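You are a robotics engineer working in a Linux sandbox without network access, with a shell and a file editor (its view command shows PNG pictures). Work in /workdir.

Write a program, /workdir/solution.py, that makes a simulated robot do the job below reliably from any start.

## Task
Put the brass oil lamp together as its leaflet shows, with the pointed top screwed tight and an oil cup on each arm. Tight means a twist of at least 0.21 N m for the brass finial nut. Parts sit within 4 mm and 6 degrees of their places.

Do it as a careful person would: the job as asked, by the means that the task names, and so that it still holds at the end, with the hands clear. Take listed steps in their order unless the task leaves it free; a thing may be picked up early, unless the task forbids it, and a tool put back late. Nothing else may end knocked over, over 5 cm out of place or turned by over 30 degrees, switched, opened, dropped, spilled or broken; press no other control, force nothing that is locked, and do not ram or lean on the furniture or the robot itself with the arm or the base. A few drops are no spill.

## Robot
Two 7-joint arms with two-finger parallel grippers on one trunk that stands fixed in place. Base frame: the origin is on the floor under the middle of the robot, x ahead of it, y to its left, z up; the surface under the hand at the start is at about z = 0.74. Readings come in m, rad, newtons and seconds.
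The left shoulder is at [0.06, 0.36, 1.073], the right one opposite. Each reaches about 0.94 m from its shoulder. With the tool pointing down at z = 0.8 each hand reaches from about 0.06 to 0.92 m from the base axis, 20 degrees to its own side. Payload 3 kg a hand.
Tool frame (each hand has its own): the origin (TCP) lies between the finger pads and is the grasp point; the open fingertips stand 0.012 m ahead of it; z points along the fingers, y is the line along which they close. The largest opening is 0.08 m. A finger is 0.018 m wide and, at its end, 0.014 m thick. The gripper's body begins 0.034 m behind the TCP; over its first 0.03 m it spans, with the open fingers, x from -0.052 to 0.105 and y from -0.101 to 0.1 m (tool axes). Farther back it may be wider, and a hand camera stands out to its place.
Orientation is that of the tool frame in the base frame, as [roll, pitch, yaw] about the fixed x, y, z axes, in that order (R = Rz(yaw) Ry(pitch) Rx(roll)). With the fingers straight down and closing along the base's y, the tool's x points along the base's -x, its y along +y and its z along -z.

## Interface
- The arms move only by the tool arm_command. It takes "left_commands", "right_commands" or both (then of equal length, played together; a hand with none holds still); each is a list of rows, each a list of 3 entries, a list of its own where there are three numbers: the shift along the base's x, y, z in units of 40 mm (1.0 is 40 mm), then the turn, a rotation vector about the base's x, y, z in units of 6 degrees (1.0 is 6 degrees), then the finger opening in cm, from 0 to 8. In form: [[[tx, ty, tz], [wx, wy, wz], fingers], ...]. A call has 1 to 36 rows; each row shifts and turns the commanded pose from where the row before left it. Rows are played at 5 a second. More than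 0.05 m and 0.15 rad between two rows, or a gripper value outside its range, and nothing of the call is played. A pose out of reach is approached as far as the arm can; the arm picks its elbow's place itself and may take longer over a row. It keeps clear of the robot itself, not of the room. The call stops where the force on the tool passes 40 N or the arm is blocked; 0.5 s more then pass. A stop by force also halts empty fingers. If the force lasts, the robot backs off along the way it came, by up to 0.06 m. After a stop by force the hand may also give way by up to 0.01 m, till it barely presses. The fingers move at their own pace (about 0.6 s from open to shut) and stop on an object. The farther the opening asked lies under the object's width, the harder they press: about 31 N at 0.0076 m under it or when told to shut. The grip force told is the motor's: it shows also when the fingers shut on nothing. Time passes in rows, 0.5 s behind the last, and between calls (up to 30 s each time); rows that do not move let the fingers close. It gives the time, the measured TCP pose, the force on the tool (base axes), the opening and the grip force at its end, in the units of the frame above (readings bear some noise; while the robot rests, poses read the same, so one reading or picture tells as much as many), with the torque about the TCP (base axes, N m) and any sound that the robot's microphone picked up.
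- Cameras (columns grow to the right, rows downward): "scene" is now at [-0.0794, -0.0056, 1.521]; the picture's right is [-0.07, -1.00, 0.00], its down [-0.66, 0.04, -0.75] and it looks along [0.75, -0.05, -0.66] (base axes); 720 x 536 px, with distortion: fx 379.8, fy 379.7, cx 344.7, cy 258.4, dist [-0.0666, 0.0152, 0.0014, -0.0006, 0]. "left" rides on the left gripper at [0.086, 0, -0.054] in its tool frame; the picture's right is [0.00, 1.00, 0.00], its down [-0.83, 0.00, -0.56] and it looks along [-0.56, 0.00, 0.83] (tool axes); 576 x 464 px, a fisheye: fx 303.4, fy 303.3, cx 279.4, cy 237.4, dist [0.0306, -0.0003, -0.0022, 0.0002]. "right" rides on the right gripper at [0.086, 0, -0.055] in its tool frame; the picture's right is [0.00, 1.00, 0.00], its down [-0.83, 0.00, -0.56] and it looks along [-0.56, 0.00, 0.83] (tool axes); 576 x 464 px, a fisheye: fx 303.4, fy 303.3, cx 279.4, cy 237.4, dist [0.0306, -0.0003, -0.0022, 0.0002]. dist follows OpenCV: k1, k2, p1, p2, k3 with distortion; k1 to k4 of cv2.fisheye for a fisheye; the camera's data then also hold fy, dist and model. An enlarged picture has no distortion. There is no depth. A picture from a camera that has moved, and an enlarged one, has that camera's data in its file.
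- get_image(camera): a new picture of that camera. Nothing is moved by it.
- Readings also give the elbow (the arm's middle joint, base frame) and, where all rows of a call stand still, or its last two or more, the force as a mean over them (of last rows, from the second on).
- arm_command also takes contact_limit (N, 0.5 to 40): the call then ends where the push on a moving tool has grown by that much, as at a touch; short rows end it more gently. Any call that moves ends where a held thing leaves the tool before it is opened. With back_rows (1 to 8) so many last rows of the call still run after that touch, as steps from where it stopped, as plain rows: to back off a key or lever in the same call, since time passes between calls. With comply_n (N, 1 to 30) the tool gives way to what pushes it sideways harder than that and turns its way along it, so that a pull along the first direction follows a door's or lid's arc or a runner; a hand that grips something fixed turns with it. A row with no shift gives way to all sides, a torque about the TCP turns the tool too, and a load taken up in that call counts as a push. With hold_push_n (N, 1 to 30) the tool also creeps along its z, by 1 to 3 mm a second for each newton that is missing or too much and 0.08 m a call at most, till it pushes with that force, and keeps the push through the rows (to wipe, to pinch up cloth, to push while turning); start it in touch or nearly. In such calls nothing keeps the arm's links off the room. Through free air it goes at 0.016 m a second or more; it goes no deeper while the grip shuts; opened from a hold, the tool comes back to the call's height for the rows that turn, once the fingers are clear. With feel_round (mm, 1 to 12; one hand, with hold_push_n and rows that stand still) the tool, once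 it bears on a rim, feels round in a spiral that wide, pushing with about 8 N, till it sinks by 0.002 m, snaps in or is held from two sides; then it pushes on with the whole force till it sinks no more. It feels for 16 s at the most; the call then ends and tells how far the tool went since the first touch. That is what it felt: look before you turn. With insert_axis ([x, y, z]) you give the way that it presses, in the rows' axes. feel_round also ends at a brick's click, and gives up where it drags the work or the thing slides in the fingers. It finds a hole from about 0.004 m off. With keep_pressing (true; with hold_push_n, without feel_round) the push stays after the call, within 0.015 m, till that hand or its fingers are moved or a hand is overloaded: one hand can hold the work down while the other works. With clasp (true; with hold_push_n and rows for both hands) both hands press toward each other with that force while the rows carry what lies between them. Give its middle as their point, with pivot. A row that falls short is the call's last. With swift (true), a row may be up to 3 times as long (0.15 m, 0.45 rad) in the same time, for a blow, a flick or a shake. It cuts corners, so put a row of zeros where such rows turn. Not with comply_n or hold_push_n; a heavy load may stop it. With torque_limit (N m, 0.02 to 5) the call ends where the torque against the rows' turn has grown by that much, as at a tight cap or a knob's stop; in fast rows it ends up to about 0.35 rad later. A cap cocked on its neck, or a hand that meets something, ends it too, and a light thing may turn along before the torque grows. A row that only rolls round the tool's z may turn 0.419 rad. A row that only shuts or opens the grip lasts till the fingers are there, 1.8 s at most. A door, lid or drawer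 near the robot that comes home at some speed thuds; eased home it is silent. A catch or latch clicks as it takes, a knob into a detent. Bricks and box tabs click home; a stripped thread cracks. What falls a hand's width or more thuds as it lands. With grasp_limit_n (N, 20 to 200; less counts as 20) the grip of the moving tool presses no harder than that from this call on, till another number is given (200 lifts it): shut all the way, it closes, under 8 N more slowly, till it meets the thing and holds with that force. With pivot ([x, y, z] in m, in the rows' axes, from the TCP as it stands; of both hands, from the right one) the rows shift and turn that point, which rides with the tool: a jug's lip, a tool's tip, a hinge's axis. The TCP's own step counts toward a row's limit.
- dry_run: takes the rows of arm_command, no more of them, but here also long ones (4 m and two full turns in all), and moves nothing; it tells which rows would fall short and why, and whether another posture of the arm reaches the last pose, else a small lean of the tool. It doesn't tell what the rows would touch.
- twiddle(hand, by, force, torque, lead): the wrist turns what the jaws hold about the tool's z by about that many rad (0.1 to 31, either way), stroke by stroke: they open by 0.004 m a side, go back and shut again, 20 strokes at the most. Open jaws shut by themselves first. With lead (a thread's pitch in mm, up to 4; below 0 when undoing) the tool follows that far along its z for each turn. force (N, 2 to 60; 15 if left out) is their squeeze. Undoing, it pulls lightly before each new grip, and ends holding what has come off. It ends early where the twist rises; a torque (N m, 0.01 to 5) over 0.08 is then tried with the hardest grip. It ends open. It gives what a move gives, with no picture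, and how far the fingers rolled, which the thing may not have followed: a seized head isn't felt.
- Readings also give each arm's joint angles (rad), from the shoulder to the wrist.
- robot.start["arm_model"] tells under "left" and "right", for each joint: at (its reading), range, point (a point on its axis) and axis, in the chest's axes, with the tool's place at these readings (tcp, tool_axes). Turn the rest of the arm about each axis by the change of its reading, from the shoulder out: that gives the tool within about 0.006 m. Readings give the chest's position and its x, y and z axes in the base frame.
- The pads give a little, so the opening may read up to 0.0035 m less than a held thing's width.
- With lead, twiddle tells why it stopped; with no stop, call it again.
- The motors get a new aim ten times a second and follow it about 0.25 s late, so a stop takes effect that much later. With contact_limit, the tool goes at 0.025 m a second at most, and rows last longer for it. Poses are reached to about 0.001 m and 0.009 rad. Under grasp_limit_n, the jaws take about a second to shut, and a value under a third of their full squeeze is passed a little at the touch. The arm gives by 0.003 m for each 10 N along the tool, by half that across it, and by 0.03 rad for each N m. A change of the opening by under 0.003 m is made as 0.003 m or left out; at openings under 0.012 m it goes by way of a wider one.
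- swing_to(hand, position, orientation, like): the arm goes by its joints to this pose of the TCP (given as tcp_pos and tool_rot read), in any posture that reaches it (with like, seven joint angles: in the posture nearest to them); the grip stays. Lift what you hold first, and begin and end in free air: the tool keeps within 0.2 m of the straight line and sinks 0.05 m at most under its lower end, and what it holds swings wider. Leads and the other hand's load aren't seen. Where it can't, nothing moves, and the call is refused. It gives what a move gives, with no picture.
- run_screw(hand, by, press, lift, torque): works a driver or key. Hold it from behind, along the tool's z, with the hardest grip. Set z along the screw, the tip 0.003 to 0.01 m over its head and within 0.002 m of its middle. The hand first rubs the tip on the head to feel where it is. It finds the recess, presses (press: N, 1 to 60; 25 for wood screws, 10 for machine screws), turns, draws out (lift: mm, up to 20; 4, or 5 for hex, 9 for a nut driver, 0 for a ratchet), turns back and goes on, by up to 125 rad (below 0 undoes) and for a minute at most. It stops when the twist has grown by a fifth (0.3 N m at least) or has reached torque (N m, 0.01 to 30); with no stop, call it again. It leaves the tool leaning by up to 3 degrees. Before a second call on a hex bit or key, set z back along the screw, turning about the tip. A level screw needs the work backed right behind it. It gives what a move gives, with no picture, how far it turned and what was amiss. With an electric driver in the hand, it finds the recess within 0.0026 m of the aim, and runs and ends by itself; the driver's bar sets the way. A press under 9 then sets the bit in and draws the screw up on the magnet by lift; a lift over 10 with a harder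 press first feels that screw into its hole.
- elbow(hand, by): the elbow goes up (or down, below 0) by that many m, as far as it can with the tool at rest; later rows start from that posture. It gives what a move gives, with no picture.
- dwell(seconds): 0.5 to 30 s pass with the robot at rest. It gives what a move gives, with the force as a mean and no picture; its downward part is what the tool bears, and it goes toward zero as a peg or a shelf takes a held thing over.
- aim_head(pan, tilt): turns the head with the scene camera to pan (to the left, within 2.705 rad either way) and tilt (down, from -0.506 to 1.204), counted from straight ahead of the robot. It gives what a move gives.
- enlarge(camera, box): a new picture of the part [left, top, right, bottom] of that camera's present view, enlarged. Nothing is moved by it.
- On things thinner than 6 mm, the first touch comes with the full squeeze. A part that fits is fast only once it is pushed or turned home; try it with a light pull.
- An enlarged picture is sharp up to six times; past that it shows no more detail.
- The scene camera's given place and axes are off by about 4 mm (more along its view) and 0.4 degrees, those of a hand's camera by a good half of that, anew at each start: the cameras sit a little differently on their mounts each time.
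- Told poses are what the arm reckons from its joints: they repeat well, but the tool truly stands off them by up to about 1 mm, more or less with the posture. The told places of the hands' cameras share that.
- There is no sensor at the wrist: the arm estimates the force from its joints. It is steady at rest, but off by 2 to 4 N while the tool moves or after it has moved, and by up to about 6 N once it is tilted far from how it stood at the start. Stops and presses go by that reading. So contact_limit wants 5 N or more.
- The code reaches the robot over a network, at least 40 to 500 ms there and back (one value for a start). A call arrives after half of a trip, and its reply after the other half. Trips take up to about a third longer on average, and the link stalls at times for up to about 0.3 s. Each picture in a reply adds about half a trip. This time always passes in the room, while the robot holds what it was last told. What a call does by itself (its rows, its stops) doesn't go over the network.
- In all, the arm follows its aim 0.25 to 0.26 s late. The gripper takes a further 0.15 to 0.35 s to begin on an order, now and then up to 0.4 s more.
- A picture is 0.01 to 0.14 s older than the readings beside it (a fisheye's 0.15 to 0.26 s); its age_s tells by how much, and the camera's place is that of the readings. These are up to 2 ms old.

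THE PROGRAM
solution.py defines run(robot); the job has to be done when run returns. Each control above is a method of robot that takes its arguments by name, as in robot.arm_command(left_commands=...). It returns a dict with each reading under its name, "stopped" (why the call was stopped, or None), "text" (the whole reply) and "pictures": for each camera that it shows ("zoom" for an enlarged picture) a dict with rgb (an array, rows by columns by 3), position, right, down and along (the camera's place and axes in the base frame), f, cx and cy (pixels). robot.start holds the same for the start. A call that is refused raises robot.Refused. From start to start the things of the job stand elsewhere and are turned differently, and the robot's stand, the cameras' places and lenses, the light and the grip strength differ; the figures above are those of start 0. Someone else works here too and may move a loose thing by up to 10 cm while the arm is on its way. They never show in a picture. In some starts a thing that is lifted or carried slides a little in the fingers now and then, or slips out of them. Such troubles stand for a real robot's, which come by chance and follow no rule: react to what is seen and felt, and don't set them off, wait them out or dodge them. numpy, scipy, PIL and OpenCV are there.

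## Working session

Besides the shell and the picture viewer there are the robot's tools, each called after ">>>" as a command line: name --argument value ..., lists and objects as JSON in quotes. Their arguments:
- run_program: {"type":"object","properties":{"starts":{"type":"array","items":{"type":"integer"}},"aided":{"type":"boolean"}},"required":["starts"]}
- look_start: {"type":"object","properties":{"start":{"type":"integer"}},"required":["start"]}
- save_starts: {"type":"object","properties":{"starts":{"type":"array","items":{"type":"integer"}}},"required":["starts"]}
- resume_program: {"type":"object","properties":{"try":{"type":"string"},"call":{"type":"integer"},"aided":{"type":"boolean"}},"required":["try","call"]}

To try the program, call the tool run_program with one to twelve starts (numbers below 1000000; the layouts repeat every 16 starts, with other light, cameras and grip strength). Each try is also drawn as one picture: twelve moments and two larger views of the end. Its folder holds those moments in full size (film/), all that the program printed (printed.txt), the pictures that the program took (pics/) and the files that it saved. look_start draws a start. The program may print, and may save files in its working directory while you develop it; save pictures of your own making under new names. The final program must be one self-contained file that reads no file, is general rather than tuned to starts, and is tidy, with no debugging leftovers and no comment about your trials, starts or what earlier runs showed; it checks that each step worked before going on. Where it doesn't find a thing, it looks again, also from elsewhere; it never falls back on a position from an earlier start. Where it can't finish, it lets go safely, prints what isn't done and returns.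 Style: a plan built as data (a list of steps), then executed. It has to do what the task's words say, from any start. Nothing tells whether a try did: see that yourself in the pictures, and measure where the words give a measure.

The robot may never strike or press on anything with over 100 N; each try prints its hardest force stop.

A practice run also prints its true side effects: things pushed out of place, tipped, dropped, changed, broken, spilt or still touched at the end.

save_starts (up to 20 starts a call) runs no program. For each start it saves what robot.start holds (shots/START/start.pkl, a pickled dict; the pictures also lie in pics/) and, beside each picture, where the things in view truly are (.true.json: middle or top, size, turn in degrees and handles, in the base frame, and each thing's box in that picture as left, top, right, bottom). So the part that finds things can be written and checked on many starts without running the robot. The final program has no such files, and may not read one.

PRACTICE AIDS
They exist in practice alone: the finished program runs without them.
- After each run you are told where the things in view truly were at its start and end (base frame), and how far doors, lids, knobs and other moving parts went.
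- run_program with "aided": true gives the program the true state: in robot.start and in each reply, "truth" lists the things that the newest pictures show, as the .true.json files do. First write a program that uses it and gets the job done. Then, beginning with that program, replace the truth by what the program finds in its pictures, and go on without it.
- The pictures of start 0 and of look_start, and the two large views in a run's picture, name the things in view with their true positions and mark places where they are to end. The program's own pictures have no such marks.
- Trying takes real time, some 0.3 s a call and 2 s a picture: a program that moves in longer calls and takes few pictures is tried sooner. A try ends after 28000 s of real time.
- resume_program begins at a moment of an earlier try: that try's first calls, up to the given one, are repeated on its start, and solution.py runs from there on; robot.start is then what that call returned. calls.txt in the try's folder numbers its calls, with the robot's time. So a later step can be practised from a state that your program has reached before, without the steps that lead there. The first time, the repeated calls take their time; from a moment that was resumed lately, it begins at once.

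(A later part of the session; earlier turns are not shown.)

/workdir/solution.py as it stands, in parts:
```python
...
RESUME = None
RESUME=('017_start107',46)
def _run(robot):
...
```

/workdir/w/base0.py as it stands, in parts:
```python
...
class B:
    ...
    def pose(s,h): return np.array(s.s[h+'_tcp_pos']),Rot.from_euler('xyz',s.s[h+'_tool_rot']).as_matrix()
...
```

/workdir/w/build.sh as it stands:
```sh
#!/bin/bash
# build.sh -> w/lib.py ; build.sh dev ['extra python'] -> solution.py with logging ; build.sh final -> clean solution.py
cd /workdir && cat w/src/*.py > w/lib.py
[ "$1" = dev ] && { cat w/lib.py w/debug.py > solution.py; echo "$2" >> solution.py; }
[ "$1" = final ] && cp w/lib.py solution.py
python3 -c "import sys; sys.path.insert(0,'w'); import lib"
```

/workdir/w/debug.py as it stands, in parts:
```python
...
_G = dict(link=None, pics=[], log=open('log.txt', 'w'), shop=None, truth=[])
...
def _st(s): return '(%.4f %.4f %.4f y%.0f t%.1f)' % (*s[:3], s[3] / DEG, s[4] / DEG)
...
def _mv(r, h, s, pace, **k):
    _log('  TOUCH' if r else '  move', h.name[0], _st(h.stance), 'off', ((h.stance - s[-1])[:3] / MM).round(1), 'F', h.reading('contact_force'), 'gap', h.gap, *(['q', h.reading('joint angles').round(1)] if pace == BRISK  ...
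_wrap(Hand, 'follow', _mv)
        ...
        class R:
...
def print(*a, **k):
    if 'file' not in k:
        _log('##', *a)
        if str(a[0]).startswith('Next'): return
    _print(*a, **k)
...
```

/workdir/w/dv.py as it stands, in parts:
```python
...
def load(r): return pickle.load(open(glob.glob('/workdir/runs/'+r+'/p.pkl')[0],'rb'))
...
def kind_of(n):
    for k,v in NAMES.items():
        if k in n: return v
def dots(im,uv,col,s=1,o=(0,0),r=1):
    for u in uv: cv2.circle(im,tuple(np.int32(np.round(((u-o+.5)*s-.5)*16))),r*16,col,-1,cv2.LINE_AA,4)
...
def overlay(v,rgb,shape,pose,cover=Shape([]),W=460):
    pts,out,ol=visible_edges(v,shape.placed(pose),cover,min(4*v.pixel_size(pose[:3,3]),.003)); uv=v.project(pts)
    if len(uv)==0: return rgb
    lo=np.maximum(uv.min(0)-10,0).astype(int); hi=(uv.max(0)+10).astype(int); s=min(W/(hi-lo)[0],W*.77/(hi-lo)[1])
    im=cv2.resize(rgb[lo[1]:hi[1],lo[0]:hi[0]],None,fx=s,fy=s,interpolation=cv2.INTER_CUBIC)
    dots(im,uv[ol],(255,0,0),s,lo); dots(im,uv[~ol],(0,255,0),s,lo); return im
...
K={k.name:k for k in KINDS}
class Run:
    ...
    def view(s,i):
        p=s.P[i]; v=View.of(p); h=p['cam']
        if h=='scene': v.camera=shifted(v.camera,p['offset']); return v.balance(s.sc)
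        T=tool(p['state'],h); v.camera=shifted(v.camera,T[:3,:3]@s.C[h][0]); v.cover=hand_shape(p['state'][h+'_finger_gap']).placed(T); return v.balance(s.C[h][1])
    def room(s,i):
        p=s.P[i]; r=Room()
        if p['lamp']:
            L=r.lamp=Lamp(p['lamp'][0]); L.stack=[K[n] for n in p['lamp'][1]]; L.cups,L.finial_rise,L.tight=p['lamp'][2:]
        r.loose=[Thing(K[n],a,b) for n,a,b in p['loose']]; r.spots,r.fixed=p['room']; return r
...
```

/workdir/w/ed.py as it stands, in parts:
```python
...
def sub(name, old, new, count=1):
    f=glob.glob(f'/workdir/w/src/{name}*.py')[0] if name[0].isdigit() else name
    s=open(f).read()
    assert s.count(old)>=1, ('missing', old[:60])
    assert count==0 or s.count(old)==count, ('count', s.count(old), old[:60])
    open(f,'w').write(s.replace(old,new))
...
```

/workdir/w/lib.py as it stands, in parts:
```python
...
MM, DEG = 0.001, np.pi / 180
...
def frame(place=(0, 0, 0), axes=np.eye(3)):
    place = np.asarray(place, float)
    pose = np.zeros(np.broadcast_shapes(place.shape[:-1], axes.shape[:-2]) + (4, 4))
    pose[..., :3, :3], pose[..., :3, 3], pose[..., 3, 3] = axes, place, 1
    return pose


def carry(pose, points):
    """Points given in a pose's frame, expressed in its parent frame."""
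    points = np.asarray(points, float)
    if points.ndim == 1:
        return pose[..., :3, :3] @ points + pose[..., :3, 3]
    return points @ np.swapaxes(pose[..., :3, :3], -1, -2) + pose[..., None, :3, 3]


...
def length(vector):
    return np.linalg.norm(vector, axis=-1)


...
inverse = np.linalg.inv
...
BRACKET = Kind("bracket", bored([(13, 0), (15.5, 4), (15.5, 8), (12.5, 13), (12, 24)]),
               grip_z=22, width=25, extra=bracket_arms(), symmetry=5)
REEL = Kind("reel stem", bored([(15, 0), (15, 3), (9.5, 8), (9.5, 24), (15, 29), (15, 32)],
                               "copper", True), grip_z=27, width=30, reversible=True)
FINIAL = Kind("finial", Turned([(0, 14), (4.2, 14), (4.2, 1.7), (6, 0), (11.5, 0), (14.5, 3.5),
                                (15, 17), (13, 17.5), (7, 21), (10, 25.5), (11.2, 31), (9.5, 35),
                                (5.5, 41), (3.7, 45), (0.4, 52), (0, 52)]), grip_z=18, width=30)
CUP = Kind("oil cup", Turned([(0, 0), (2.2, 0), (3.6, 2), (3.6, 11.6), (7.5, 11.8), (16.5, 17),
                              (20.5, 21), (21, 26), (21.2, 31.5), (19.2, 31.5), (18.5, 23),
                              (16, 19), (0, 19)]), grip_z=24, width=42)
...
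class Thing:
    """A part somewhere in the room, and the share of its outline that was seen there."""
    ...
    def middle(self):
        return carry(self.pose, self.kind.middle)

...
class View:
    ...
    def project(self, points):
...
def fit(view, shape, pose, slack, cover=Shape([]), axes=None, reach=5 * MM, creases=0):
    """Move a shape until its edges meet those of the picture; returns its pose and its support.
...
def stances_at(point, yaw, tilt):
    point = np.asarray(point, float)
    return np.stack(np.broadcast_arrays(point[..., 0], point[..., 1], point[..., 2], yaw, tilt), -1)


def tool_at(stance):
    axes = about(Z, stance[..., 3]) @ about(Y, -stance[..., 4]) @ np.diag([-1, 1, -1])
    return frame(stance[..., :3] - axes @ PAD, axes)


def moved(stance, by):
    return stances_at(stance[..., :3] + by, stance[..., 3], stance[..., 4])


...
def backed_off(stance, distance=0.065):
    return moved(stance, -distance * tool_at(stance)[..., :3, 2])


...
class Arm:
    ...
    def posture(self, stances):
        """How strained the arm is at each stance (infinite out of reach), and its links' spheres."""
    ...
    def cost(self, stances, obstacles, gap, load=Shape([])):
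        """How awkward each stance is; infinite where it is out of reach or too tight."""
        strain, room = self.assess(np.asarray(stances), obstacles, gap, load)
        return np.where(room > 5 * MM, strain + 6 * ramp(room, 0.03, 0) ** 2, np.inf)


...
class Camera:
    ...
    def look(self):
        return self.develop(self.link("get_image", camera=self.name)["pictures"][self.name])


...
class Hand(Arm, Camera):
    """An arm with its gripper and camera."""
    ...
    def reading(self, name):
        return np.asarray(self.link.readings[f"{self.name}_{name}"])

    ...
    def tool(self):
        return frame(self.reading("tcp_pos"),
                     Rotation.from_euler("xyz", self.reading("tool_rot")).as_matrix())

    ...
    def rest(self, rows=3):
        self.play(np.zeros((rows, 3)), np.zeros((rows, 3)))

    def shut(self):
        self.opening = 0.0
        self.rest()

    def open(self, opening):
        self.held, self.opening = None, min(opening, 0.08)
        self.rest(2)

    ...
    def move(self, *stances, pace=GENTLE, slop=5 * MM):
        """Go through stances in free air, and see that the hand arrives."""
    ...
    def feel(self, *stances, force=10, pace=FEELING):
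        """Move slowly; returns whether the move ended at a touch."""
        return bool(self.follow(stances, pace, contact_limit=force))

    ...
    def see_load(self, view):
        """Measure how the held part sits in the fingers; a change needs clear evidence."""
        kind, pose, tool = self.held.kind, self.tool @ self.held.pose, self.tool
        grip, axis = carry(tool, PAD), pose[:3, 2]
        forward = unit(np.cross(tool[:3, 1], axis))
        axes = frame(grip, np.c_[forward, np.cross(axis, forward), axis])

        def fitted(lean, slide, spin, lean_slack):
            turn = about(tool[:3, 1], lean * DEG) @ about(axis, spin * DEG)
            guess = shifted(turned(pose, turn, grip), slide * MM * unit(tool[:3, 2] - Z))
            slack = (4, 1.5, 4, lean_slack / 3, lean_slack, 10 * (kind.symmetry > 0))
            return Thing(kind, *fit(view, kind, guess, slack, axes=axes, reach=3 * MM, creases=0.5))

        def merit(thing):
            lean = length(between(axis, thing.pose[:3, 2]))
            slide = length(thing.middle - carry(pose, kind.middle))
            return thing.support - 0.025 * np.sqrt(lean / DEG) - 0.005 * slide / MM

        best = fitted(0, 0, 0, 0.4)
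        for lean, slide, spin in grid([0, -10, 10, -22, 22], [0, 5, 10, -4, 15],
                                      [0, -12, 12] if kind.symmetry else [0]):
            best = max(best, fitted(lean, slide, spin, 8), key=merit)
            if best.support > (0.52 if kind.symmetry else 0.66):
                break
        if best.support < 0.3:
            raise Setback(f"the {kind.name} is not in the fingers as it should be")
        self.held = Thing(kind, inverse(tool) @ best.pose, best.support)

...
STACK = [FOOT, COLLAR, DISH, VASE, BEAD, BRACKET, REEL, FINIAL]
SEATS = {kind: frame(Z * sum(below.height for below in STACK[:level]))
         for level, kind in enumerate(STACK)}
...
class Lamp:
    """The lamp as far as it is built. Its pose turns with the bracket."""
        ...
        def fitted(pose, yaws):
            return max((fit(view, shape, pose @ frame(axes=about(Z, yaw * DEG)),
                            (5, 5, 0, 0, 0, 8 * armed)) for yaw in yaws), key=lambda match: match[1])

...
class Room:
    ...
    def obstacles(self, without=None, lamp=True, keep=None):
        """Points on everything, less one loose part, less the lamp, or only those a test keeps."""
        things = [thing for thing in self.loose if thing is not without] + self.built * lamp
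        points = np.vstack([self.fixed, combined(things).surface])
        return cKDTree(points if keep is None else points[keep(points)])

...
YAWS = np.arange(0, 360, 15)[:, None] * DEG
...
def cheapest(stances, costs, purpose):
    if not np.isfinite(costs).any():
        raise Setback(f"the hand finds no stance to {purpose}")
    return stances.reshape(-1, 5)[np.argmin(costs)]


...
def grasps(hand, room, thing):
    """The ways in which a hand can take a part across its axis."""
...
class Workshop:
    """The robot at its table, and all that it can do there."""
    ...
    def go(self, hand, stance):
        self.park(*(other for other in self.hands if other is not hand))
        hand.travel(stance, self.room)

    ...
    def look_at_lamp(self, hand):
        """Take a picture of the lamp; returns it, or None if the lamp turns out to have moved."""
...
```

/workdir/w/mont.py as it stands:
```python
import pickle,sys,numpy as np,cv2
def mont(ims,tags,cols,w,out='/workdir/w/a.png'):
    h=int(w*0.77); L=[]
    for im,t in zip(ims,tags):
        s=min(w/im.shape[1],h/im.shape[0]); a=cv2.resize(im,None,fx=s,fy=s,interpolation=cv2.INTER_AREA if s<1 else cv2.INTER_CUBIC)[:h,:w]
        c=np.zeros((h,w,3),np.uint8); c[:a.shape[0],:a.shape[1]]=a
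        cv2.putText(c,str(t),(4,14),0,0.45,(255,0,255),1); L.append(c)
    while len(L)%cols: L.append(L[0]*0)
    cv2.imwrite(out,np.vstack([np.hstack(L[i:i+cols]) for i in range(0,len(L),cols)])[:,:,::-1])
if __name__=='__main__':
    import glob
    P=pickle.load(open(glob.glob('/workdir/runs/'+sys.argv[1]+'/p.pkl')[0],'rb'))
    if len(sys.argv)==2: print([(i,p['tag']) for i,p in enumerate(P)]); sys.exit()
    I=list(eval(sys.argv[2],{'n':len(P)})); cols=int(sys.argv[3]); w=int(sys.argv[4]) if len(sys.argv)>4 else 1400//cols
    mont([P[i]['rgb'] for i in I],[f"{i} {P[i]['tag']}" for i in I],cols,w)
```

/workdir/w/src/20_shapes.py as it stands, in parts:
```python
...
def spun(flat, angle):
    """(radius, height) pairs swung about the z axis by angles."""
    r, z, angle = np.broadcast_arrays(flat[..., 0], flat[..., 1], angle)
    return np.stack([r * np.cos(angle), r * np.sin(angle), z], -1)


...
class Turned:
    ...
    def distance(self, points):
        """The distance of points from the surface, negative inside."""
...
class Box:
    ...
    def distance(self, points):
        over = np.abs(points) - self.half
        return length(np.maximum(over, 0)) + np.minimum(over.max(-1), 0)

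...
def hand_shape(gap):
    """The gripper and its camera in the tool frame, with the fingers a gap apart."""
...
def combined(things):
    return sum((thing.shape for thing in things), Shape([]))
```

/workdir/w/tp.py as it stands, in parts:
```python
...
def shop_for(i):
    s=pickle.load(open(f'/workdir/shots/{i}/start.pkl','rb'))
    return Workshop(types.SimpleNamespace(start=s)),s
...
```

```bash
cd /workdir && cat > /tmp/extra.py <<'E'
RESUME=('017_start1',73)
def _run(robot):
    shop=Workshop(robot); h=shop.hands[1]; lamp=shop.room.lamp
    def rep(tag,pic=False):
        t=''
        if pic:
            h.look(); t=[(x['centre'],x['tilt']) for x in _G['truth'] if 'foot' in x['name']]
        print(tag,_st(h.stance),h.reading('contact_force'),h.gap,t)
    h.open(0.05)
    s=stances_at(lamp.place+Z*(SEATS[FINIAL][2,3]+0.012),20*DEG,0)
    h.move(backed_off(s,0.04)); h.feel(s); h.shut(); rep('shut',1)
    for k in range(1,8):
        h.move(moved(s,Z*3*MM*k),slop=1); h.rest(); rep(str(3*k),k>3)
    s2=moved(s,Z*0.021-X*0.03)
    h.move(s2,pace=0.004,slop=1); rep('moved',1)
    s2=moved(s2,Y*0.04)
    h.move(s2,pace=0.004,slop=1); rep('moved',1)
    h.move(moved(s2,-Z*0.018),pace=0.003,slop=1); rep('down',1)
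    h.open(0.06); rep('open',1)
E
w/build.sh dev "$(cat /tmp/extra.py)"
```

```text
(no output)
```

>>> resume_program --try "017_start1" --call 294 --aided true

```text
start 1: the program ran to its end; ended at 853 s after 26 calls; force stops 0; side effects: lamp finial is still touched; picture: runs/021_start1/film.png
truly, at the start (base frame, m): brass lamp foot middle [0.765, -0.045, 0.859], turned 180.0 degrees; brass bell collar middle [0.656, 0.246, 0.753], turned 101.0 degrees; brass drip dish middle [0.708, 0.106, 0.753], turned 173.0 degrees; brass vase stem middle [0.681, 0.317, 0.765], turned 48.0 degrees; copper ball bead middle [0.669, 0.005, 0.753], turned -92.0 degrees; five-armed brass bracket middle [0.837, -0.305, 0.752], turned -174.0 degrees; copper reel stem middle [0.875, 0.041, 0.756], turned -26.0 degrees; brass oil cup middle [0.573, 0.028, 0.755], turned -89.0 degrees; brass oil cup middle [0.725, -0.171, 0.755], turned -155.0 degrees; brass oil cup middle [0.721, -0.318, 0.755], turned 79.0 degrees; brass oil cup middle [0.546, -0.199, 0.755], turned -120.0 degrees; brass oil cup middle [0.628, -0.459, 0.755], turned -153.0 degrees; brass finial nut middle [0.82, 0.222, 0.752], turned 78.0 degrees; drilled cup rail middle [0.62, -0.231, 0.747], turned -90.0 degrees
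truly, at the end (base frame, m): brass lamp foot middle [0.71, -0.068, 0.859], turned -164.0 degrees; brass bell collar middle [0.71, -0.068, 0.795], turned 129.0 degrees; brass drip dish middle [0.71, -0.068, 0.821], turned -156.0 degrees; brass vase stem middle [0.71, -0.068, 0.859], turned 25.0 degrees; copper ball bead middle [0.71, -0.068, 0.897], turned -76.0 degrees; five-armed brass bracket middle [0.713, -0.074, 0.922], turned -155.0 degrees; copper reel stem middle [0.71, -0.068, 0.95], turned 2.0 degrees; brass oil cup middle [0.573, 0.028, 0.755], turned -89.0 degrees; brass oil cup middle [0.725, -0.171, 0.755], turned -155.0 degrees; brass oil cup middle [0.721, -0.318, 0.755], turned 79.0 degrees; brass oil cup middle [0.546, -0.199, 0.755], turned -120.0 degrees; brass oil cup middle [0.628, -0.459, 0.755], turned -153.0 degrees; brass finial nut middle [0.71, -0.068, 0.992], turned 44.0 degrees; drilled cup rail middle [0.62, -0.231, 0.747], turned -90.0 degrees; oil lamp leaflet middle [1.062, -0.228, 0.873], turned -100.0 degrees
shut (0.7480 -0.0647 0.9801 y20 t0.2) [-0.9 -0.1  7.9] 0.0293 [([0.748, -0.065, 0.859], 0)]
3 (0.7480 -0.0647 0.9801 y20 t-0.0) [-1.3  0.6  7.3] 0.0293 
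6 (0.7476 -0.0648 0.9802 y20 t-0.3) [ 2.5  3.6 -0.1] 0.0293 
9 (0.7464 -0.0671 0.9808 y20 t-0.5) [ 1.6  2.5 -9.5] 0.0293 
12 (0.7486 -0.0670 0.9934 y20 t0.4) [  0.8  -1.3 -11.5] 0.0209 [([0.748, -0.067, 0.859], 0)]
15 (0.7487 -0.0659 0.9938 y20 t0.2) [  2.2  -3.4 -10.3] 0.0209 [([0.748, -0.067, 0.859], 0)]
18 (0.7470 -0.0647 0.9945 y20 t0.1) [  2.6  -2.3 -13.4] 0.0208 [([0.747, -0.066, 0.859], 1)]
21 (0.7478 -0.0659 0.9964 y20 t-0.0) [  0.5   0.1 -18.3] 0.0208 [([0.747, -0.067, 0.859], 0)]
moved (0.7175 -0.0649 1.0181 y20 t0.5) [-6.6 -4.2  6.6] 0.0101 [([0.71, -0.068, 0.859], 0)]
Traceback (most recent call last):
  File "solution.py", line 1976, in run
    try: _run(robot)
         ~~~~^^^^^^^
  File "solution.py", line 1997, in _run
    h.move(s2,pace=0.004,slop=1); rep('moved',1)
    ~~~~~~^^^^^^^^^^^^^^^^^^^^^^
  File "solution.py", line 1002, in move
    raise Setback(f"the {self.name} arm was stopped: {stopped}")
<run_path>.Setback: the right arm was stopped: stopped in row 1 (right hand): the held thing left the tool; the commanded pose is now the measured one
```

```bash
cd /workdir && sed -n '/^def hand_shape/,$p' w/src/20_shapes.py | head -30; cat > /tmp/t2.py <<'E'
import sys; sys.path.insert(0,'/workdir/w')
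from tp import *
shop,s=shop_for(1); room=shop.room; h=shop.hands[1]
room.fixed=np.array([[1.5,0,.74]])
L=room.lamp=Lamp(frame([.748,-.066,.74])); L.stack=STACK[:5]
S=combined(L.things).surface
for z in (.827,.840,.854,.875):
  row=[]
  for t in (54,60,66,72,78,-60,-66,-72,-78,-90):
    st=stances_at([.748,-.066,z],0,t*DEG)
    row.append('%d:%.0f'%(t,hand_shape(.06).distance(carry(inverse(tool_at(st)),S)).min()/MM))
  print(z,' '.join(row))
for d in (.66,.70,.74,.78,.84):
    b=25*DEG; p=np.r_[h.shoulder[:2],.854]+d*spun(X,b)
    for t in (66,-72):
        st=stances_at(p,b+np.arange(-180,180,15)*DEG,t*DEG)
        print(d,t,' '.join('%d:%.1f'%(a,c) for a,c in zip(range(-180,180,15),np.maximum(h.posture(st)[0],h.posture(backed_off(st))[0])) if np.isfinite(c)))
E
python3 /tmp/t2.py
```

```text
def hand_shape(gap):
    """The gripper and its camera in the tool frame, with the fingers a gap apart."""
    def box(centre, half, turn=(0, 0, 0)):
        return Box(*half), frame(np.array(centre) * MM, rot(np.array(turn) * DEG))

    pieces = [box((0, 0, -47), (21, 101, 13)), box((0, 0, -80), (32, 103, 20)),
              box((-41, 0, -66.5), (11, 16, 18.5)), box((50, 0, -79), (34, 10, 7), (0, -23, 0)),
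              box((89.5, 0, -61), (11, 16, 11), (0, -34, 0))]
    for side in (-1, 1):
        inner = side * gap / 2 / MM
        pieces += [box((0, inner + side * 7.25, 3), (9, 7.25, 9)),
                   box((0, inner + side * 17.2, -14.5), (10.5, 3.5, 10.5), (side * 30, 0, 0)),
                   box((0, inner + side * 19, -29), (10.5, 7, 6))]
    return Shape(pieces)


@dataclass(eq=False)
class Thing:
    """A part somewhere in the room, and the share of its outline that was seen there."""

    kind: Kind
    pose: np.ndarray
    support: float = 1.0

    @property
    def middle(self):
        return carry(self.pose, self.kind.middle)

    @property
    def shape(self):
0.827 54:-2 60:2 66:1 72:-1 78:-4 -60:-6 -66:1 -72:-1 -78:-5 -90:-13
0.84 54:1 60:5 66:11 72:12 78:7 -60:-5 -66:4 -72:2 -78:-2 -90:-1
0.854 54:1 60:5 66:10 72:12 78:12 -60:-4 -66:3 -72:6 -78:1 -90:-4
0.875 54:7 60:9 66:11 72:13 78:14 -60:-2 -66:4 -72:13 -78:14 -90:3
0.66 66 45:2.4 60:2.3 75:2.0 90:1.8 105:2.3
0.66 -72 -120:1.3 -105:1.2 -90:1.1 -75:2.7 75:2.3 90:0.7 105:0.9 120:1.0 135:1.0 150:1.0 165:1.8
0.7 66 45:2.3 60:2.2 75:1.9 90:1.7
0.7 -72 -120:1.3 -105:1.3 -90:1.2 90:0.8 105:0.9 120:1.0 135:1.0 150:1.0 165:1.7
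0.74 66 30:1.1 45:2.2 60:2.0 75:1.8 90:3.0
0.74 -72 -120:1.4 -105:1.3 -90:3.6 90:3.2 105:0.9 120:1.0 135:1.0 150:1.0 165:1.5
0.78 66 30:0.6 45:1.6 60:1.9 75:1.7
0.78 -72 -120:1.5 -105:1.6 105:1.1 120:1.1 135:1.0 150:1.0 165:1.4
0.84 66 -15:1.7 30:0.7 45:1.5 60:2.2
0.84 -72 -120:2.4 120:1.9 135:1.1 150:1.0 165:1.1
```

```bash
cd /workdir && cat > /tmp/extra.py <<'E'
RESUME=('017_start1',29)
def _run(robot):
    shop=Workshop(robot); h=shop.hands[1]; room=shop.room; lamp=room.lamp; lamp.stack=STACK[:5]
    for x in shop.hands: x.opening=x.gap
    def rep(tag,pic=False):
        t=''
        if pic:
            h.look(); t=[(x['centre'],x['tilt'],x['yaw']) for x in _G['truth'] if 'foot' in x['name']]
        print(tag,_st(h.stance),h.reading('contact_force'),h.gap,t)
    shift=np.array([-.05,0,0])
    stances=stances_at(lamp.place+Z*0.098,YAWS,np.array([66,72,78])*DEG)
    ob=room.obstacles(keep=lambda p: length((p-lamp.place)[:,:2])>0.09)
    s=cheapest(stances,h.cost([stances,backed_off(stances),moved(stances,shift)],ob,0.06).max(0),'')
    h.opening=0.06
    shop.go(h,backed_off(s)); rep('pre',1); print(shop.look_at_lamp(h) is not None, lamp.place)
    h.feel(s); h.shut(); rep('shut',1)
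    for k in (0.1,0.2,0.5,1):
        h.move(moved(s,shift*k),pace=0.004,slop=1); rep(str(k),1)
    h.move(moved(s,shift+Y*0.04),pace=0.004,slop=1); rep('y',1)
    h.open(0.06); rep('open',1)
    h.move(backed_off(h.stance),slop=1)
E
w/build.sh dev "$(cat /tmp/extra.py)"
```

```text
(no output)
```

>>> resume_program --try "017_start1" --call 110 --aided true

```text
start 1: the program ran to its end; ended at 276 s after 0 calls; force stops 0; side effects: none; picture: runs/022_start1/film.png
truly, at the start (base frame, m): brass lamp foot middle [0.765, -0.045, 0.859], turned 180.0 degrees; brass bell collar middle [0.656, 0.246, 0.753], turned 101.0 degrees; brass drip dish middle [0.708, 0.106, 0.753], turned 173.0 degrees; brass vase stem middle [0.681, 0.317, 0.765], turned 48.0 degrees; copper ball bead middle [0.669, 0.005, 0.753], turned -92.0 degrees; five-armed brass bracket middle [0.837, -0.305, 0.752], turned -174.0 degrees; copper reel stem middle [0.875, 0.041, 0.756], turned -26.0 degrees; brass oil cup middle [0.573, 0.028, 0.755], turned -89.0 degrees; brass oil cup middle [0.725, -0.171, 0.755], turned -155.0 degrees; brass oil cup middle [0.721, -0.318, 0.755], turned 79.0 degrees; brass oil cup middle [0.546, -0.199, 0.755], turned -120.0 degrees; brass oil cup middle [0.628, -0.459, 0.755], turned -153.0 degrees; brass finial nut middle [0.82, 0.222, 0.752], turned 78.0 degrees; drilled cup rail middle [0.62, -0.231, 0.747], turned -90.0 degrees
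truly, at the end (base frame, m): brass lamp foot middle [0.748, -0.065, 0.859], turned 179.0 degrees; brass bell collar middle [0.748, -0.065, 0.795], turned 112.0 degrees; brass drip dish middle [0.748, -0.065, 0.821], turned -173.0 degrees; brass vase stem middle [0.747, -0.065, 0.859], turned 7.0 degrees; copper ball bead middle [0.748, -0.065, 0.897], turned -93.0 degrees; five-armed brass bracket middle [0.837, -0.305, 0.752], turned -174.0 degrees; copper reel stem middle [0.875, 0.041, 0.756], turned -26.0 degrees; brass oil cup middle [0.573, 0.028, 0.755], turned -89.0 degrees; brass oil cup middle [0.725, -0.171, 0.755], turned -155.0 degrees; brass oil cup middle [0.721, -0.318, 0.755], turned 79.0 degrees; brass oil cup middle [0.546, -0.199, 0.755], turned -120.0 degrees; brass oil cup middle [0.628, -0.459, 0.755], turned -153.0 degrees; drilled cup rail middle [0.62, -0.231, 0.747], turned -90.0 degrees; oil lamp leaflet middle [1.062, -0.228, 0.873], turned -100.0 degrees
Traceback (most recent call last):
  File "solution.py", line 1976, in run
    try: _run(robot)
         ~~~~^^^^^^^
  File "solution.py", line 1993, in _run
    s=cheapest(stances,h.cost([stances,backed_off(stances),moved(stances,shift)],ob,0.06).max(0),'')
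  File "solution.py", line 1257, in cheapest
    raise Setback(f"the hand finds no stance to {purpose}")
<run_path>.Setback: the hand finds no stance to
```

```bash
cd /workdir && cat > /tmp/t2.py <<'E'
import sys; sys.path.insert(0,'/workdir/w')
from tp import *
shop,s=shop_for(1); R=Run('017_start1'); room=R.room(29); lamp=room.lamp; lamp.stack=STACK[:5]
shift=np.array([-.05,0,0]); ob=room.obstacles()
for h in shop.hands:
  for z in (.098,.114,.135):
    st=stances_at(lamp.place+Z*z,YAWS,np.array([60,66,72,-72,-78])*DEG)
    c=h.cost([st,backed_off(st),moved(st,shift)][:2],ob,0.065).max(0); c=np.maximum(c,h.cost(moved(st,shift),room.obstacles(lamp=False),.065))
    print(h.name,z,' '.join('%d/%d:%.1f'%(s[3]/DEG,s[4]/DEG,k) for s,k in zip(st.reshape(-1,5),c.ravel()) if np.isfinite(k)))
E
python3 /tmp/t2.py
```

```text
left 0.098 255/66:5.6 255/72:6.1 270/66:4.4 270/72:4.5 285/66:3.5
left 0.114 75/-72:6.6 90/-72:5.3 165/-72:4.8 180/-72:4.8 195/-72:4.8 210/-72:4.8 225/-72:7.3 255/59:6.4 255/66:5.4 255/72:4.8 270/59:5.6 270/66:4.5 270/72:3.6 285/59:4.8 285/66:3.4 285/72:3.2 300/59:4.3 300/66:3.5 345/59:4.9 345/66:4.1
left 0.135 75/-72:4.5 75/-78:4.4 90/-72:3.5 90/-78:3.0 165/-72:3.0 165/-78:2.7 180/-72:3.0 180/-78:2.5 195/-72:3.0 195/-78:2.5 210/-72:3.1 210/-78:2.6 225/-72:5.1 225/-78:5.1 255/59:5.1 255/66:4.8 255/72:4.7 270/59:4.5 270/66:4.2 270/72:3.8 285/59:4.0 285/66:3.1 285/72:3.0 300/59:3.2 300/66:3.0 345/59:3.8 345/66:3.7
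right 0.098 
right 0.114 59/59:4.2 59/66:3.4 75/59:5.9 75/66:4.4 90/59:5.8 90/66:4.7 105/59:5.6 105/66:4.5 119/-72:4.7 135/-72:4.7 150/-72:4.8 165/-72:4.7 180/-72:4.7 255/-72:5.1 270/-72:5.1 285/-72:5.0
right 0.135 59/59:3.2 59/66:2.9 59/72:3.2 75/59:4.9 75/66:4.4 75/72:3.6 90/59:4.7 90/66:4.4 90/72:3.9 105/59:4.5 105/66:4.1 105/72:3.7 119/-72:2.8 119/-78:2.6 135/-72:2.9 135/-78:2.5 150/-72:3.0 150/-78:2.5 165/-72:3.0 165/-78:2.5 180/-72:2.9 180/-78:2.5 255/-72:3.4 255/-78:2.8 270/-72:3.4 270/-78:2.9 285/-72:3.2 285/-78:2.9
```

```bash
cd /workdir && python3 - <<'E'
s=open('/tmp/extra.py').read()
s=s.replace("Z*0.098,YAWS,np.array([66,72,78])","Z*0.114,YAWS,np.array([60,66,72])").replace("ob=room.obstacles(keep=lambda p: length((p-lamp.place)[:,:2])>0.09)","ob=room.obstacles()").replace("h.cost([stances,backed_off(stances),moved(stances,shift)],ob,0.06).max(0)","np.maximum(h.cost([stances,backed_off(stances)],ob,0.06).max(0),h.cost(moved(stances,shift),room.obstacles(lamp=False),.06))")
open('/tmp/extra.py','w').write(s)
E
w/build.sh dev "$(cat /tmp/extra.py)"
```

```text
(no output)
```

>>> resume_program --try "017_start1" --call 110 --aided true

```text
start 1: the program ran to its end; ended at 307 s after 20 calls; force stops 0; side effects: none; picture: runs/023_start1/film.png
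truly, at the start (base frame, m): brass lamp foot middle [0.765, -0.045, 0.859], turned 180.0 degrees; brass bell collar middle [0.656, 0.246, 0.753], turned 101.0 degrees; brass drip dish middle [0.708, 0.106, 0.753], turned 173.0 degrees; brass vase stem middle [0.681, 0.317, 0.765], turned 48.0 degrees; copper ball bead middle [0.669, 0.005, 0.753], turned -92.0 degrees; five-armed brass bracket middle [0.837, -0.305, 0.752], turned -174.0 degrees; copper reel stem middle [0.875, 0.041, 0.756], turned -26.0 degrees; brass oil cup middle [0.573, 0.028, 0.755], turned -89.0 degrees; brass oil cup middle [0.725, -0.171, 0.755], turned -155.0 degrees; brass oil cup middle [0.721, -0.318, 0.755], turned 79.0 degrees; brass oil cup middle [0.546, -0.199, 0.755], turned -120.0 degrees; brass oil cup middle [0.628, -0.459, 0.755], turned -153.0 degrees; brass finial nut middle [0.82, 0.222, 0.752], turned 78.0 degrees; drilled cup rail middle [0.62, -0.231, 0.747], turned -90.0 degrees
truly, at the end (base frame, m): brass lamp foot middle [0.695, -0.029, 0.859], turned -179.0 degrees; brass bell collar middle [0.696, -0.029, 0.795], turned 113.0 degrees; brass drip dish middle [0.696, -0.029, 0.821], turned -171.0 degrees; brass vase stem middle [0.695, -0.028, 0.859], turned 7.0 degrees; copper ball bead middle [0.696, -0.028, 0.897], turned -94.0 degrees; five-armed brass bracket middle [0.837, -0.305, 0.752], turned -174.0 degrees; copper reel stem middle [0.875, 0.041, 0.756], turned -26.0 degrees; brass oil cup middle [0.573, 0.028, 0.755], turned -89.0 degrees; brass oil cup middle [0.725, -0.171, 0.755], turned -155.0 degrees; brass oil cup middle [0.721, -0.318, 0.755], turned 79.0 degrees; brass oil cup middle [0.546, -0.199, 0.755], turned -120.0 degrees; brass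 oil cup middle [0.628, -0.459, 0.755], turned -153.0 degrees; brass finial nut middle [0.82, 0.222, 0.752], turned 78.0 degrees; drilled cup rail middle [0.616, -0.232, 0.747], turned -88.0 degrees; oil lamp leaflet middle [1.062, -0.228, 0.873], turned -100.0 degrees
pre (0.7175 -0.1152 0.8800 y60 t66.1) [-3.5  1.9  5.8] 0.0597 [([0.748, -0.065, 0.859], 0, 179.0)]
True [ 0.748 -0.065  0.74 ]
shut (0.7475 -0.0644 0.8545 y60 t65.7) [-3.3  4.   3.5] 0.0363 [([0.748, -0.065, 0.859], 0, 179.0)]
0.1 (0.7454 -0.0651 0.8544 y60 t66.4) [2.9 3.9 2.8] 0.0363 [([0.746, -0.066, 0.859], 0, 179.0)]
0.2 (0.7369 -0.0653 0.8545 y60 t65.9) [6.2 3.5 4. ] 0.0363 [([0.738, -0.066, 0.859], 0, 180.0)]
0.5 (0.7226 -0.0645 0.8544 y60 t65.9) [6.6 2.1 2.8] 0.0363 [([0.723, -0.065, 0.859], 0, 179.0)]
1 (0.6982 -0.0641 0.8544 y60 t66.0) [6.4 2.5 6.8] 0.0361 [([0.699, -0.065, 0.859], 0, 179.0)]
y (0.6946 -0.0269 0.8543 y60 t65.8) [-2.4 -5.3  4.6] 0.0361 [([0.695, -0.029, 0.859], 0, -179.0)]
open (0.6950 -0.0272 0.8544 y60 t65.9) [-4.1 -0.5  3.2] 0.0602 [([0.695, -0.029, 0.859], 0, -179.0)]
```

```bash
cd /workdir
cat > /tmp/t2.py <<'E'
import sys; sys.path.insert(0,'/workdir/w')
from tp import *
ims=[]
for name,i,kind in (('017_start104',47,REEL),('017_start98',58,CUP)):
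    R=Run(name); shop=Workshop(types.SimpleNamespace(start=R.start)); room=shop.room=R.room(min(i+1,len(R.P)-1))
    for th in [t for t in room.loose if t.kind is kind]:
        d=length(room.fixed[:,:2]-th.middle[:2]); print(name,th.middle.round(3),[len(grasps(h,room,th)) for h in shop.hands],'fixed near',(d<.12).sum(),room.fixed[d<.12,2].max(initial=0))
    j=max(k for k in range(i) if R.P[k]['cam']=='scene' and 'overview' in R.P[k]['tag']); v=R.view(j); im=R.P[j]['rgb'].copy()
    dots(im,v.project(room.fixed),(255,0,0)); ims.append(im)
R=Run('017_start1')
for i in (84,):
    p=R.P[i]; v=R.view(i); T=tool(p['state'],'right'); pose=T@p['held']['right'][1]
    for sl in ((.3,.3,.3,0,0,0),(4,1.5,4,0,0,0)):
        f=fit(v,CUP,pose,sl,axes=frame(pose[:3,3],T[:3,:3]),reach=3*MM,creases=.5); print(sl,f[1],((f[0]-pose)[:3,3]/MM).round(1)); ims.append(overlay(v,p['rgb'],CUP,f[0],W=600))
mont(ims,list('abcd'),2,640)
E
python3 /tmp/t2.py
```

```text
017_start98 [ 0.648 -0.298  0.756] [10, 174] fixed near 36 0.754
017_start98 [ 0.818 -0.361  0.756] [0, 11] fixed near 199 0.88
017_start98 [ 0.686 -0.365  0.756] [0, 66] fixed near 124 0.88
017_start98 [ 0.781 -0.426  0.756] [0, 0] fixed near 278 0.88
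017_start98 [ 0.84  -0.481  0.756] [0, 0] fixed near 363 0.88
(0.3, 0.3, 0.3, 0, 0, 0) 0.6112406701480207 [0.  0.  0.3]
(4, 1.5, 4, 0, 0, 0) 0.6255476656270509 [-1.1  2.2  0.2]
```

View /workdir/w/a.png

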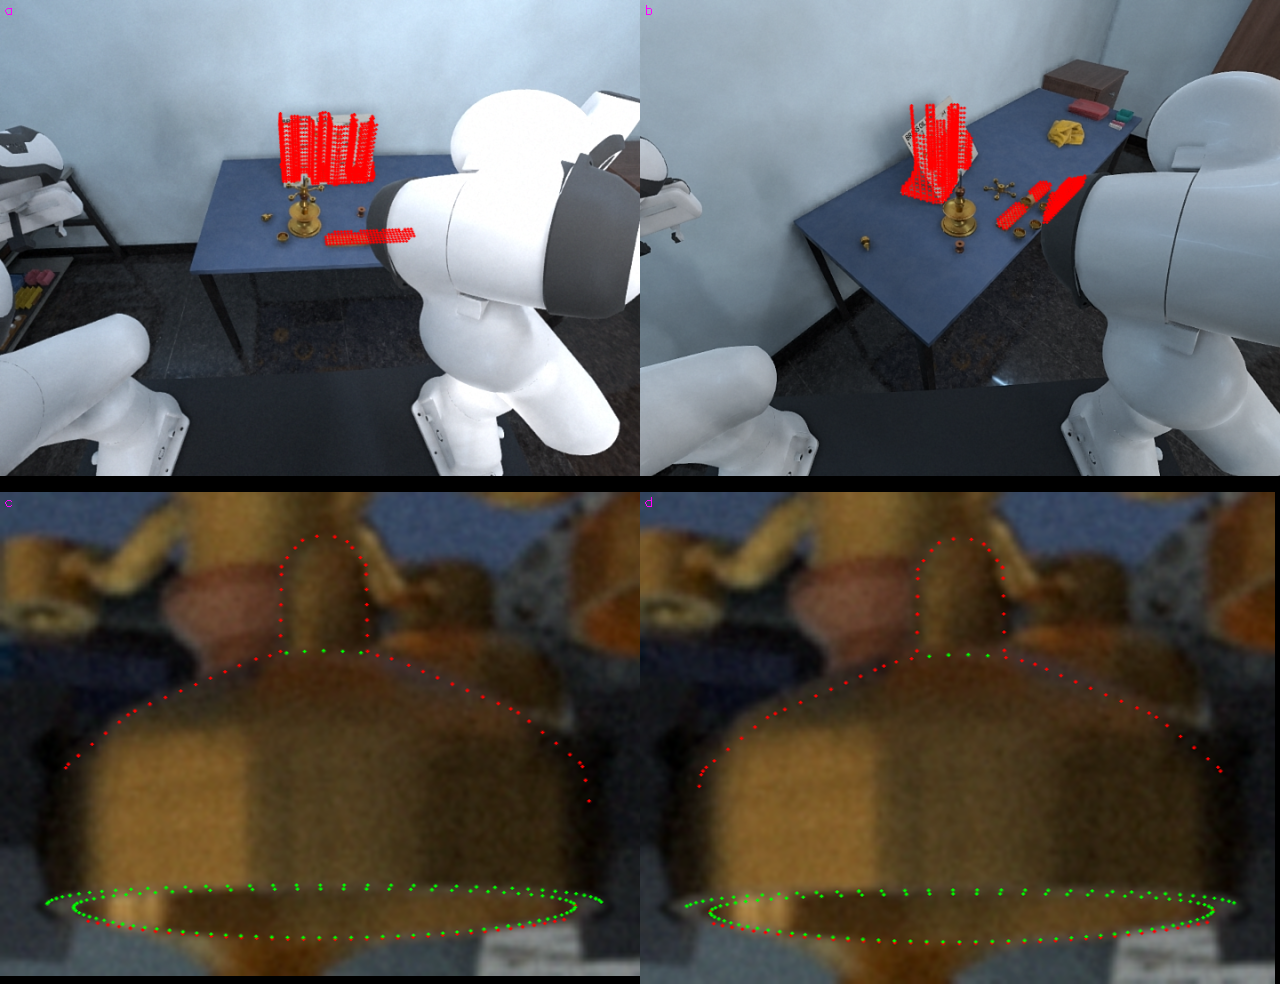

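```bash
cd /workdir && cat w/tl.py; cat > /tmp/t2.py <<'E'
import sys; sys.path.insert(0,'/workdir/w')
from dv import *
for d in sorted(glob.glob('/workdir/runs/01[57]_*')):
    P=load(os.path.basename(d)); prev=None; out=[]
    for i,p in enumerate(P):
        h=p['cam']
        if h=='scene' or not p['held'][h]: prev=None; continue
        k=K[p['held'][h][0]]; T=tool(p['state'],h)
        tr=[t for t in p['state']['truth'] if kind_of(t['name']) is k]
        if not tr: continue
        t=min(tr,key=lambda t:length(t['centre']-T[:3,3])); c=carry(inverse(T),t['centre'])
        if prev is None and k is not BRACKET: prev=carry(p['held'][h][1],Z*.015 if k is CUP else k.middle); tag='L'
        else: tag=''
        if prev is not None and length(c-prev)>2.6*MM and length(c)<.04:
            dn=T[:3,:3].T@-Z; fw=np.cross(Y,dn); dd=(c-prev)/MM
            out.append('%s%s p%d t%.0f down%.1f fw%.1f tt%d'%(tag,k.name[-4:],i,np.arctan2(-T[2,0],-T[2,2])/DEG,dd@dn,-dd@fw,t['tilt']))
        prev=c
    print(os.path.basename(d),' | '.join(out))
E
python3 /tmp/t2.py
```

```text
from dv import *
import types,time
rng=np.random.default_rng(1)
print([round(np.degrees(np.arccos(r[2,2]))) for r in FINIAL.rests],[round(np.degrees(np.arccos(r[2,2]))) for r in CUP.rests])
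K={k.name:k for k in KINDS}
for run in sys.argv[1:]:
  P=load(run); s=pickle.load(open(f'/workdir/runs/{run}/start.pkl','rb'))
  C={h:(mount_error(View.of(s['pictures'][h]),tool(s,h),s[h+'_finger_gap']),View.of(s['pictures'][h]).table_colour()) for h in ('left','right')}
  for i,p in enumerate(P):
    if p['cam']=='scene' or not p['held'][p['cam']]: continue
    k=K[p['held'][p['cam']][0]]; v,T=handview(p,*C[p['cam']])
    t=min([true_thing(t) for t in p['state']['truth'] if kind_of(t['name']) is k],key=lambda t:length(t.middle-T[:3,3]))
    if t.pose[2,2]<np.cos(1.5*DEG): continue
    if k is BRACKET:
        q=T@p['held'][p['cam']][1]; t.pose=frame(q[:3,3],rot(between(q[:3,2],Z))@q[:3,:3])
    ref,sup=fit(v,k,t.pose,(2,2,2,.3,.3,5*(k is BRACKET)),reach=2*MM,creases=.5)
    out=[];t0=time.time()
    for slide,lean in ((0,0),(0,0),(7,0),(0,8),(6,-12)):
        d=-Z if rng.random()<.5 else T[:3,2]
        g=shifted(turned(ref,about(T[:3,1],(lean+rng.normal()*.7)*DEG),carry(T,PAD)),-d*slide*MM+rng.normal(size=3)*MM)
        h=types.SimpleNamespace(held=Thing(k,inverse(T)@g),tool=T)
        try:
            Hand.see_load(h,v); q=T@h.held.pose
            out.append('%4.1fmm %4.1f° %.2f'%(length(q[:3,3]-ref[:3,3])/MM,length(between(q[:3,2],ref[:3,2]))/DEG,h.held.support))
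        except Setback: out.append('FAIL')
    print('%3d %-11s %.2f |'%(i,k.name,sup),' | '.join(out),'%.1fs'%((time.time()-t0)/5))
015_start1 Lstem p16 t32 down3.0 fw0.7 tt0
015_start12 L cup p51 t36 down-2.5 fw-1.0 tt1
015_start2 
015_start7 L cup p84 t0 down-2.5 fw-0.7 tt0
015_start9 
017_start1 Lnial p65 t33 down0.3 fw-2.8 tt102
017_start102 L cup p62 t16 down-3.3 fw-1.0 tt2
017_start104 dish p12 t32 down4.5 fw1.8 tt1
017_start105 L cup p52 t24 down-2.7 fw1.1 tt0
017_start107 
017_start110 
017_start12 Ldish p9 t32 down0.0 fw3.4 tt0 | L cup p69 t24 down-2.7 fw-3.6 tt4
017_start98 
```

```bash
cd /workdir/w && cat ed.py && python3 - <<'E'
from ed import *
sub('50','''        def fitted(lean, slide, spin, lean_slack):''','''        def fitted(lean, slide, spin, slack):''')
sub('50','''            slack = (4, 1.5, 4, lean_slack / 3, lean_slack, 10 * (kind.symmetry > 0))
''','''            slack = (*slack, 10 * (kind.symmetry > 0))
''')
sub('50','fitted(0, 0, 0, 0.4)','fitted(0, 0, 0, SLACK)')
sub('50','fitted(lean, slide, spin, 8)','fitted(lean, slide, spin, (4, 1.5, 4, 3, 8))')
E
./build.sh; cat > tl2.py <<'E'
from dv import *
import types,lib,collections
chains=[]
for d in sorted(sum([glob.glob(f'/workdir/runs/{a}_*') for a in sys.argv[1].split(',')],[])):
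    R=Run(os.path.basename(d)); cur=None
    for i,p in enumerate(R.P):
        h=p['cam']
        if h=='scene' or not p['held'][h]: cur=None; continue
        k=K[p['held'][h][0]]; T=tool(p['state'],h); tr=[t for t in p['state']['truth'] if kind_of(t['name']) is k]
        if not tr or k is BRACKET: continue
        t=min(tr,key=lambda t:length(t['centre']-T[:3,3]))
        if cur is None: cur=[]; chains.append((k,p['held'][h][1],cur))
        if len(cur)<4: cur.append((R.view(i),T,t))
for sl in eval(sys.argv[2]):
    lib.SLACK=sl; E=collections.defaultdict(list)
    for k,pose,cur in chains:
        h=types.SimpleNamespace(held=Thing(k,pose))
        for n,(v,T,t) in enumerate(cur):
            h.tool=T
            try: Hand.see_load(h,v)
            except Setback: print('fail'); break
            if n: E[k.name[-4:]].append(length((carry(T@h.held.pose,Z*.015 if k is CUP else k.middle)-t['centre'])[:2])/MM)
    print(sl,' | '.join('%s n%d %.2f max %.1f'%(k,len(e),np.sqrt(np.mean(np.square(e))),max(e)) for k,e in E.items()),flush=True)
E
python3 tl2.py 017 '[(4,1.5,4,.13,.4),(1,1,2,.13,.4)]' & python3 tl2.py 017 '[(.4,1,2,.13,.4),(.3,.5,.3,.13,.4),(1,1,.3,.1,.4)]'; wait
```

```text
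import glob
def sub(name, old, new, count=1):
    f=glob.glob(f'/workdir/w/src/{name}*.py')[0] if name[0].isdigit() else name
    s=open(f).read()
    assert s.count(old)>=1, ('missing', old[:60])
    assert count==0 or s.count(old)==count, ('count', s.count(old), old[:60])
    open(f,'w').write(s.replace(old,new))
def between_(name, start, end, new):
    f=glob.glob(f'/workdir/w/src/{name}*.py')[0]
    s=open(f).read(); i=s.index(start); j=s.index(end,i+1) if end else len(s)
    open(f,'w').write(s[:i]+new+s[j:])
(0.4, 1, 2, 0.13, 0.4) llar n17 0.71 max 1.2 | dish n16 1.12 max 2.1 | stem n30 0.86 max 1.4 | bead n17 0.98 max 1.7 | nial n14 0.79 max 1.3 |  cup n40 1.04 max 2.5
(4, 1.5, 4, 0.13, 0.4) llar n17 0.73 max 1.1 | dish n16 1.14 max 2.1 | stem n30 0.83 max 1.4 | bead n17 0.92 max 1.8 | nial n14 0.71 max 1.2 |  cup n40 1.49 max 4.6
(0.3, 0.5, 0.3, 0.13, 0.4) llar n17 0.76 max 1.2 | dish n16 1.13 max 2.1 | stem n30 0.86 max 1.4 | bead n17 1.01 max 2.0 | nial n14 0.71 max 1.3 |  cup n40 1.05 max 2.5
(1, 1, 2, 0.13, 0.4) llar n17 0.70 max 1.1 | dish n16 1.14 max 2.1 | stem n30 0.83 max 1.4 | bead n17 0.95 max 1.6 | nial n14 0.75 max 1.2 |  cup n40 1.34 max 4.3
(1, 1, 0.3, 0.1, 0.4) llar n17 0.75 max 1.1 | dish n16 1.13 max 2.1 | stem n30 0.84 max 1.4 | bead n17 1.00 max 2.0 | nial n14 0.73 max 1.4 |  cup n40 1.27 max 2.9
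```

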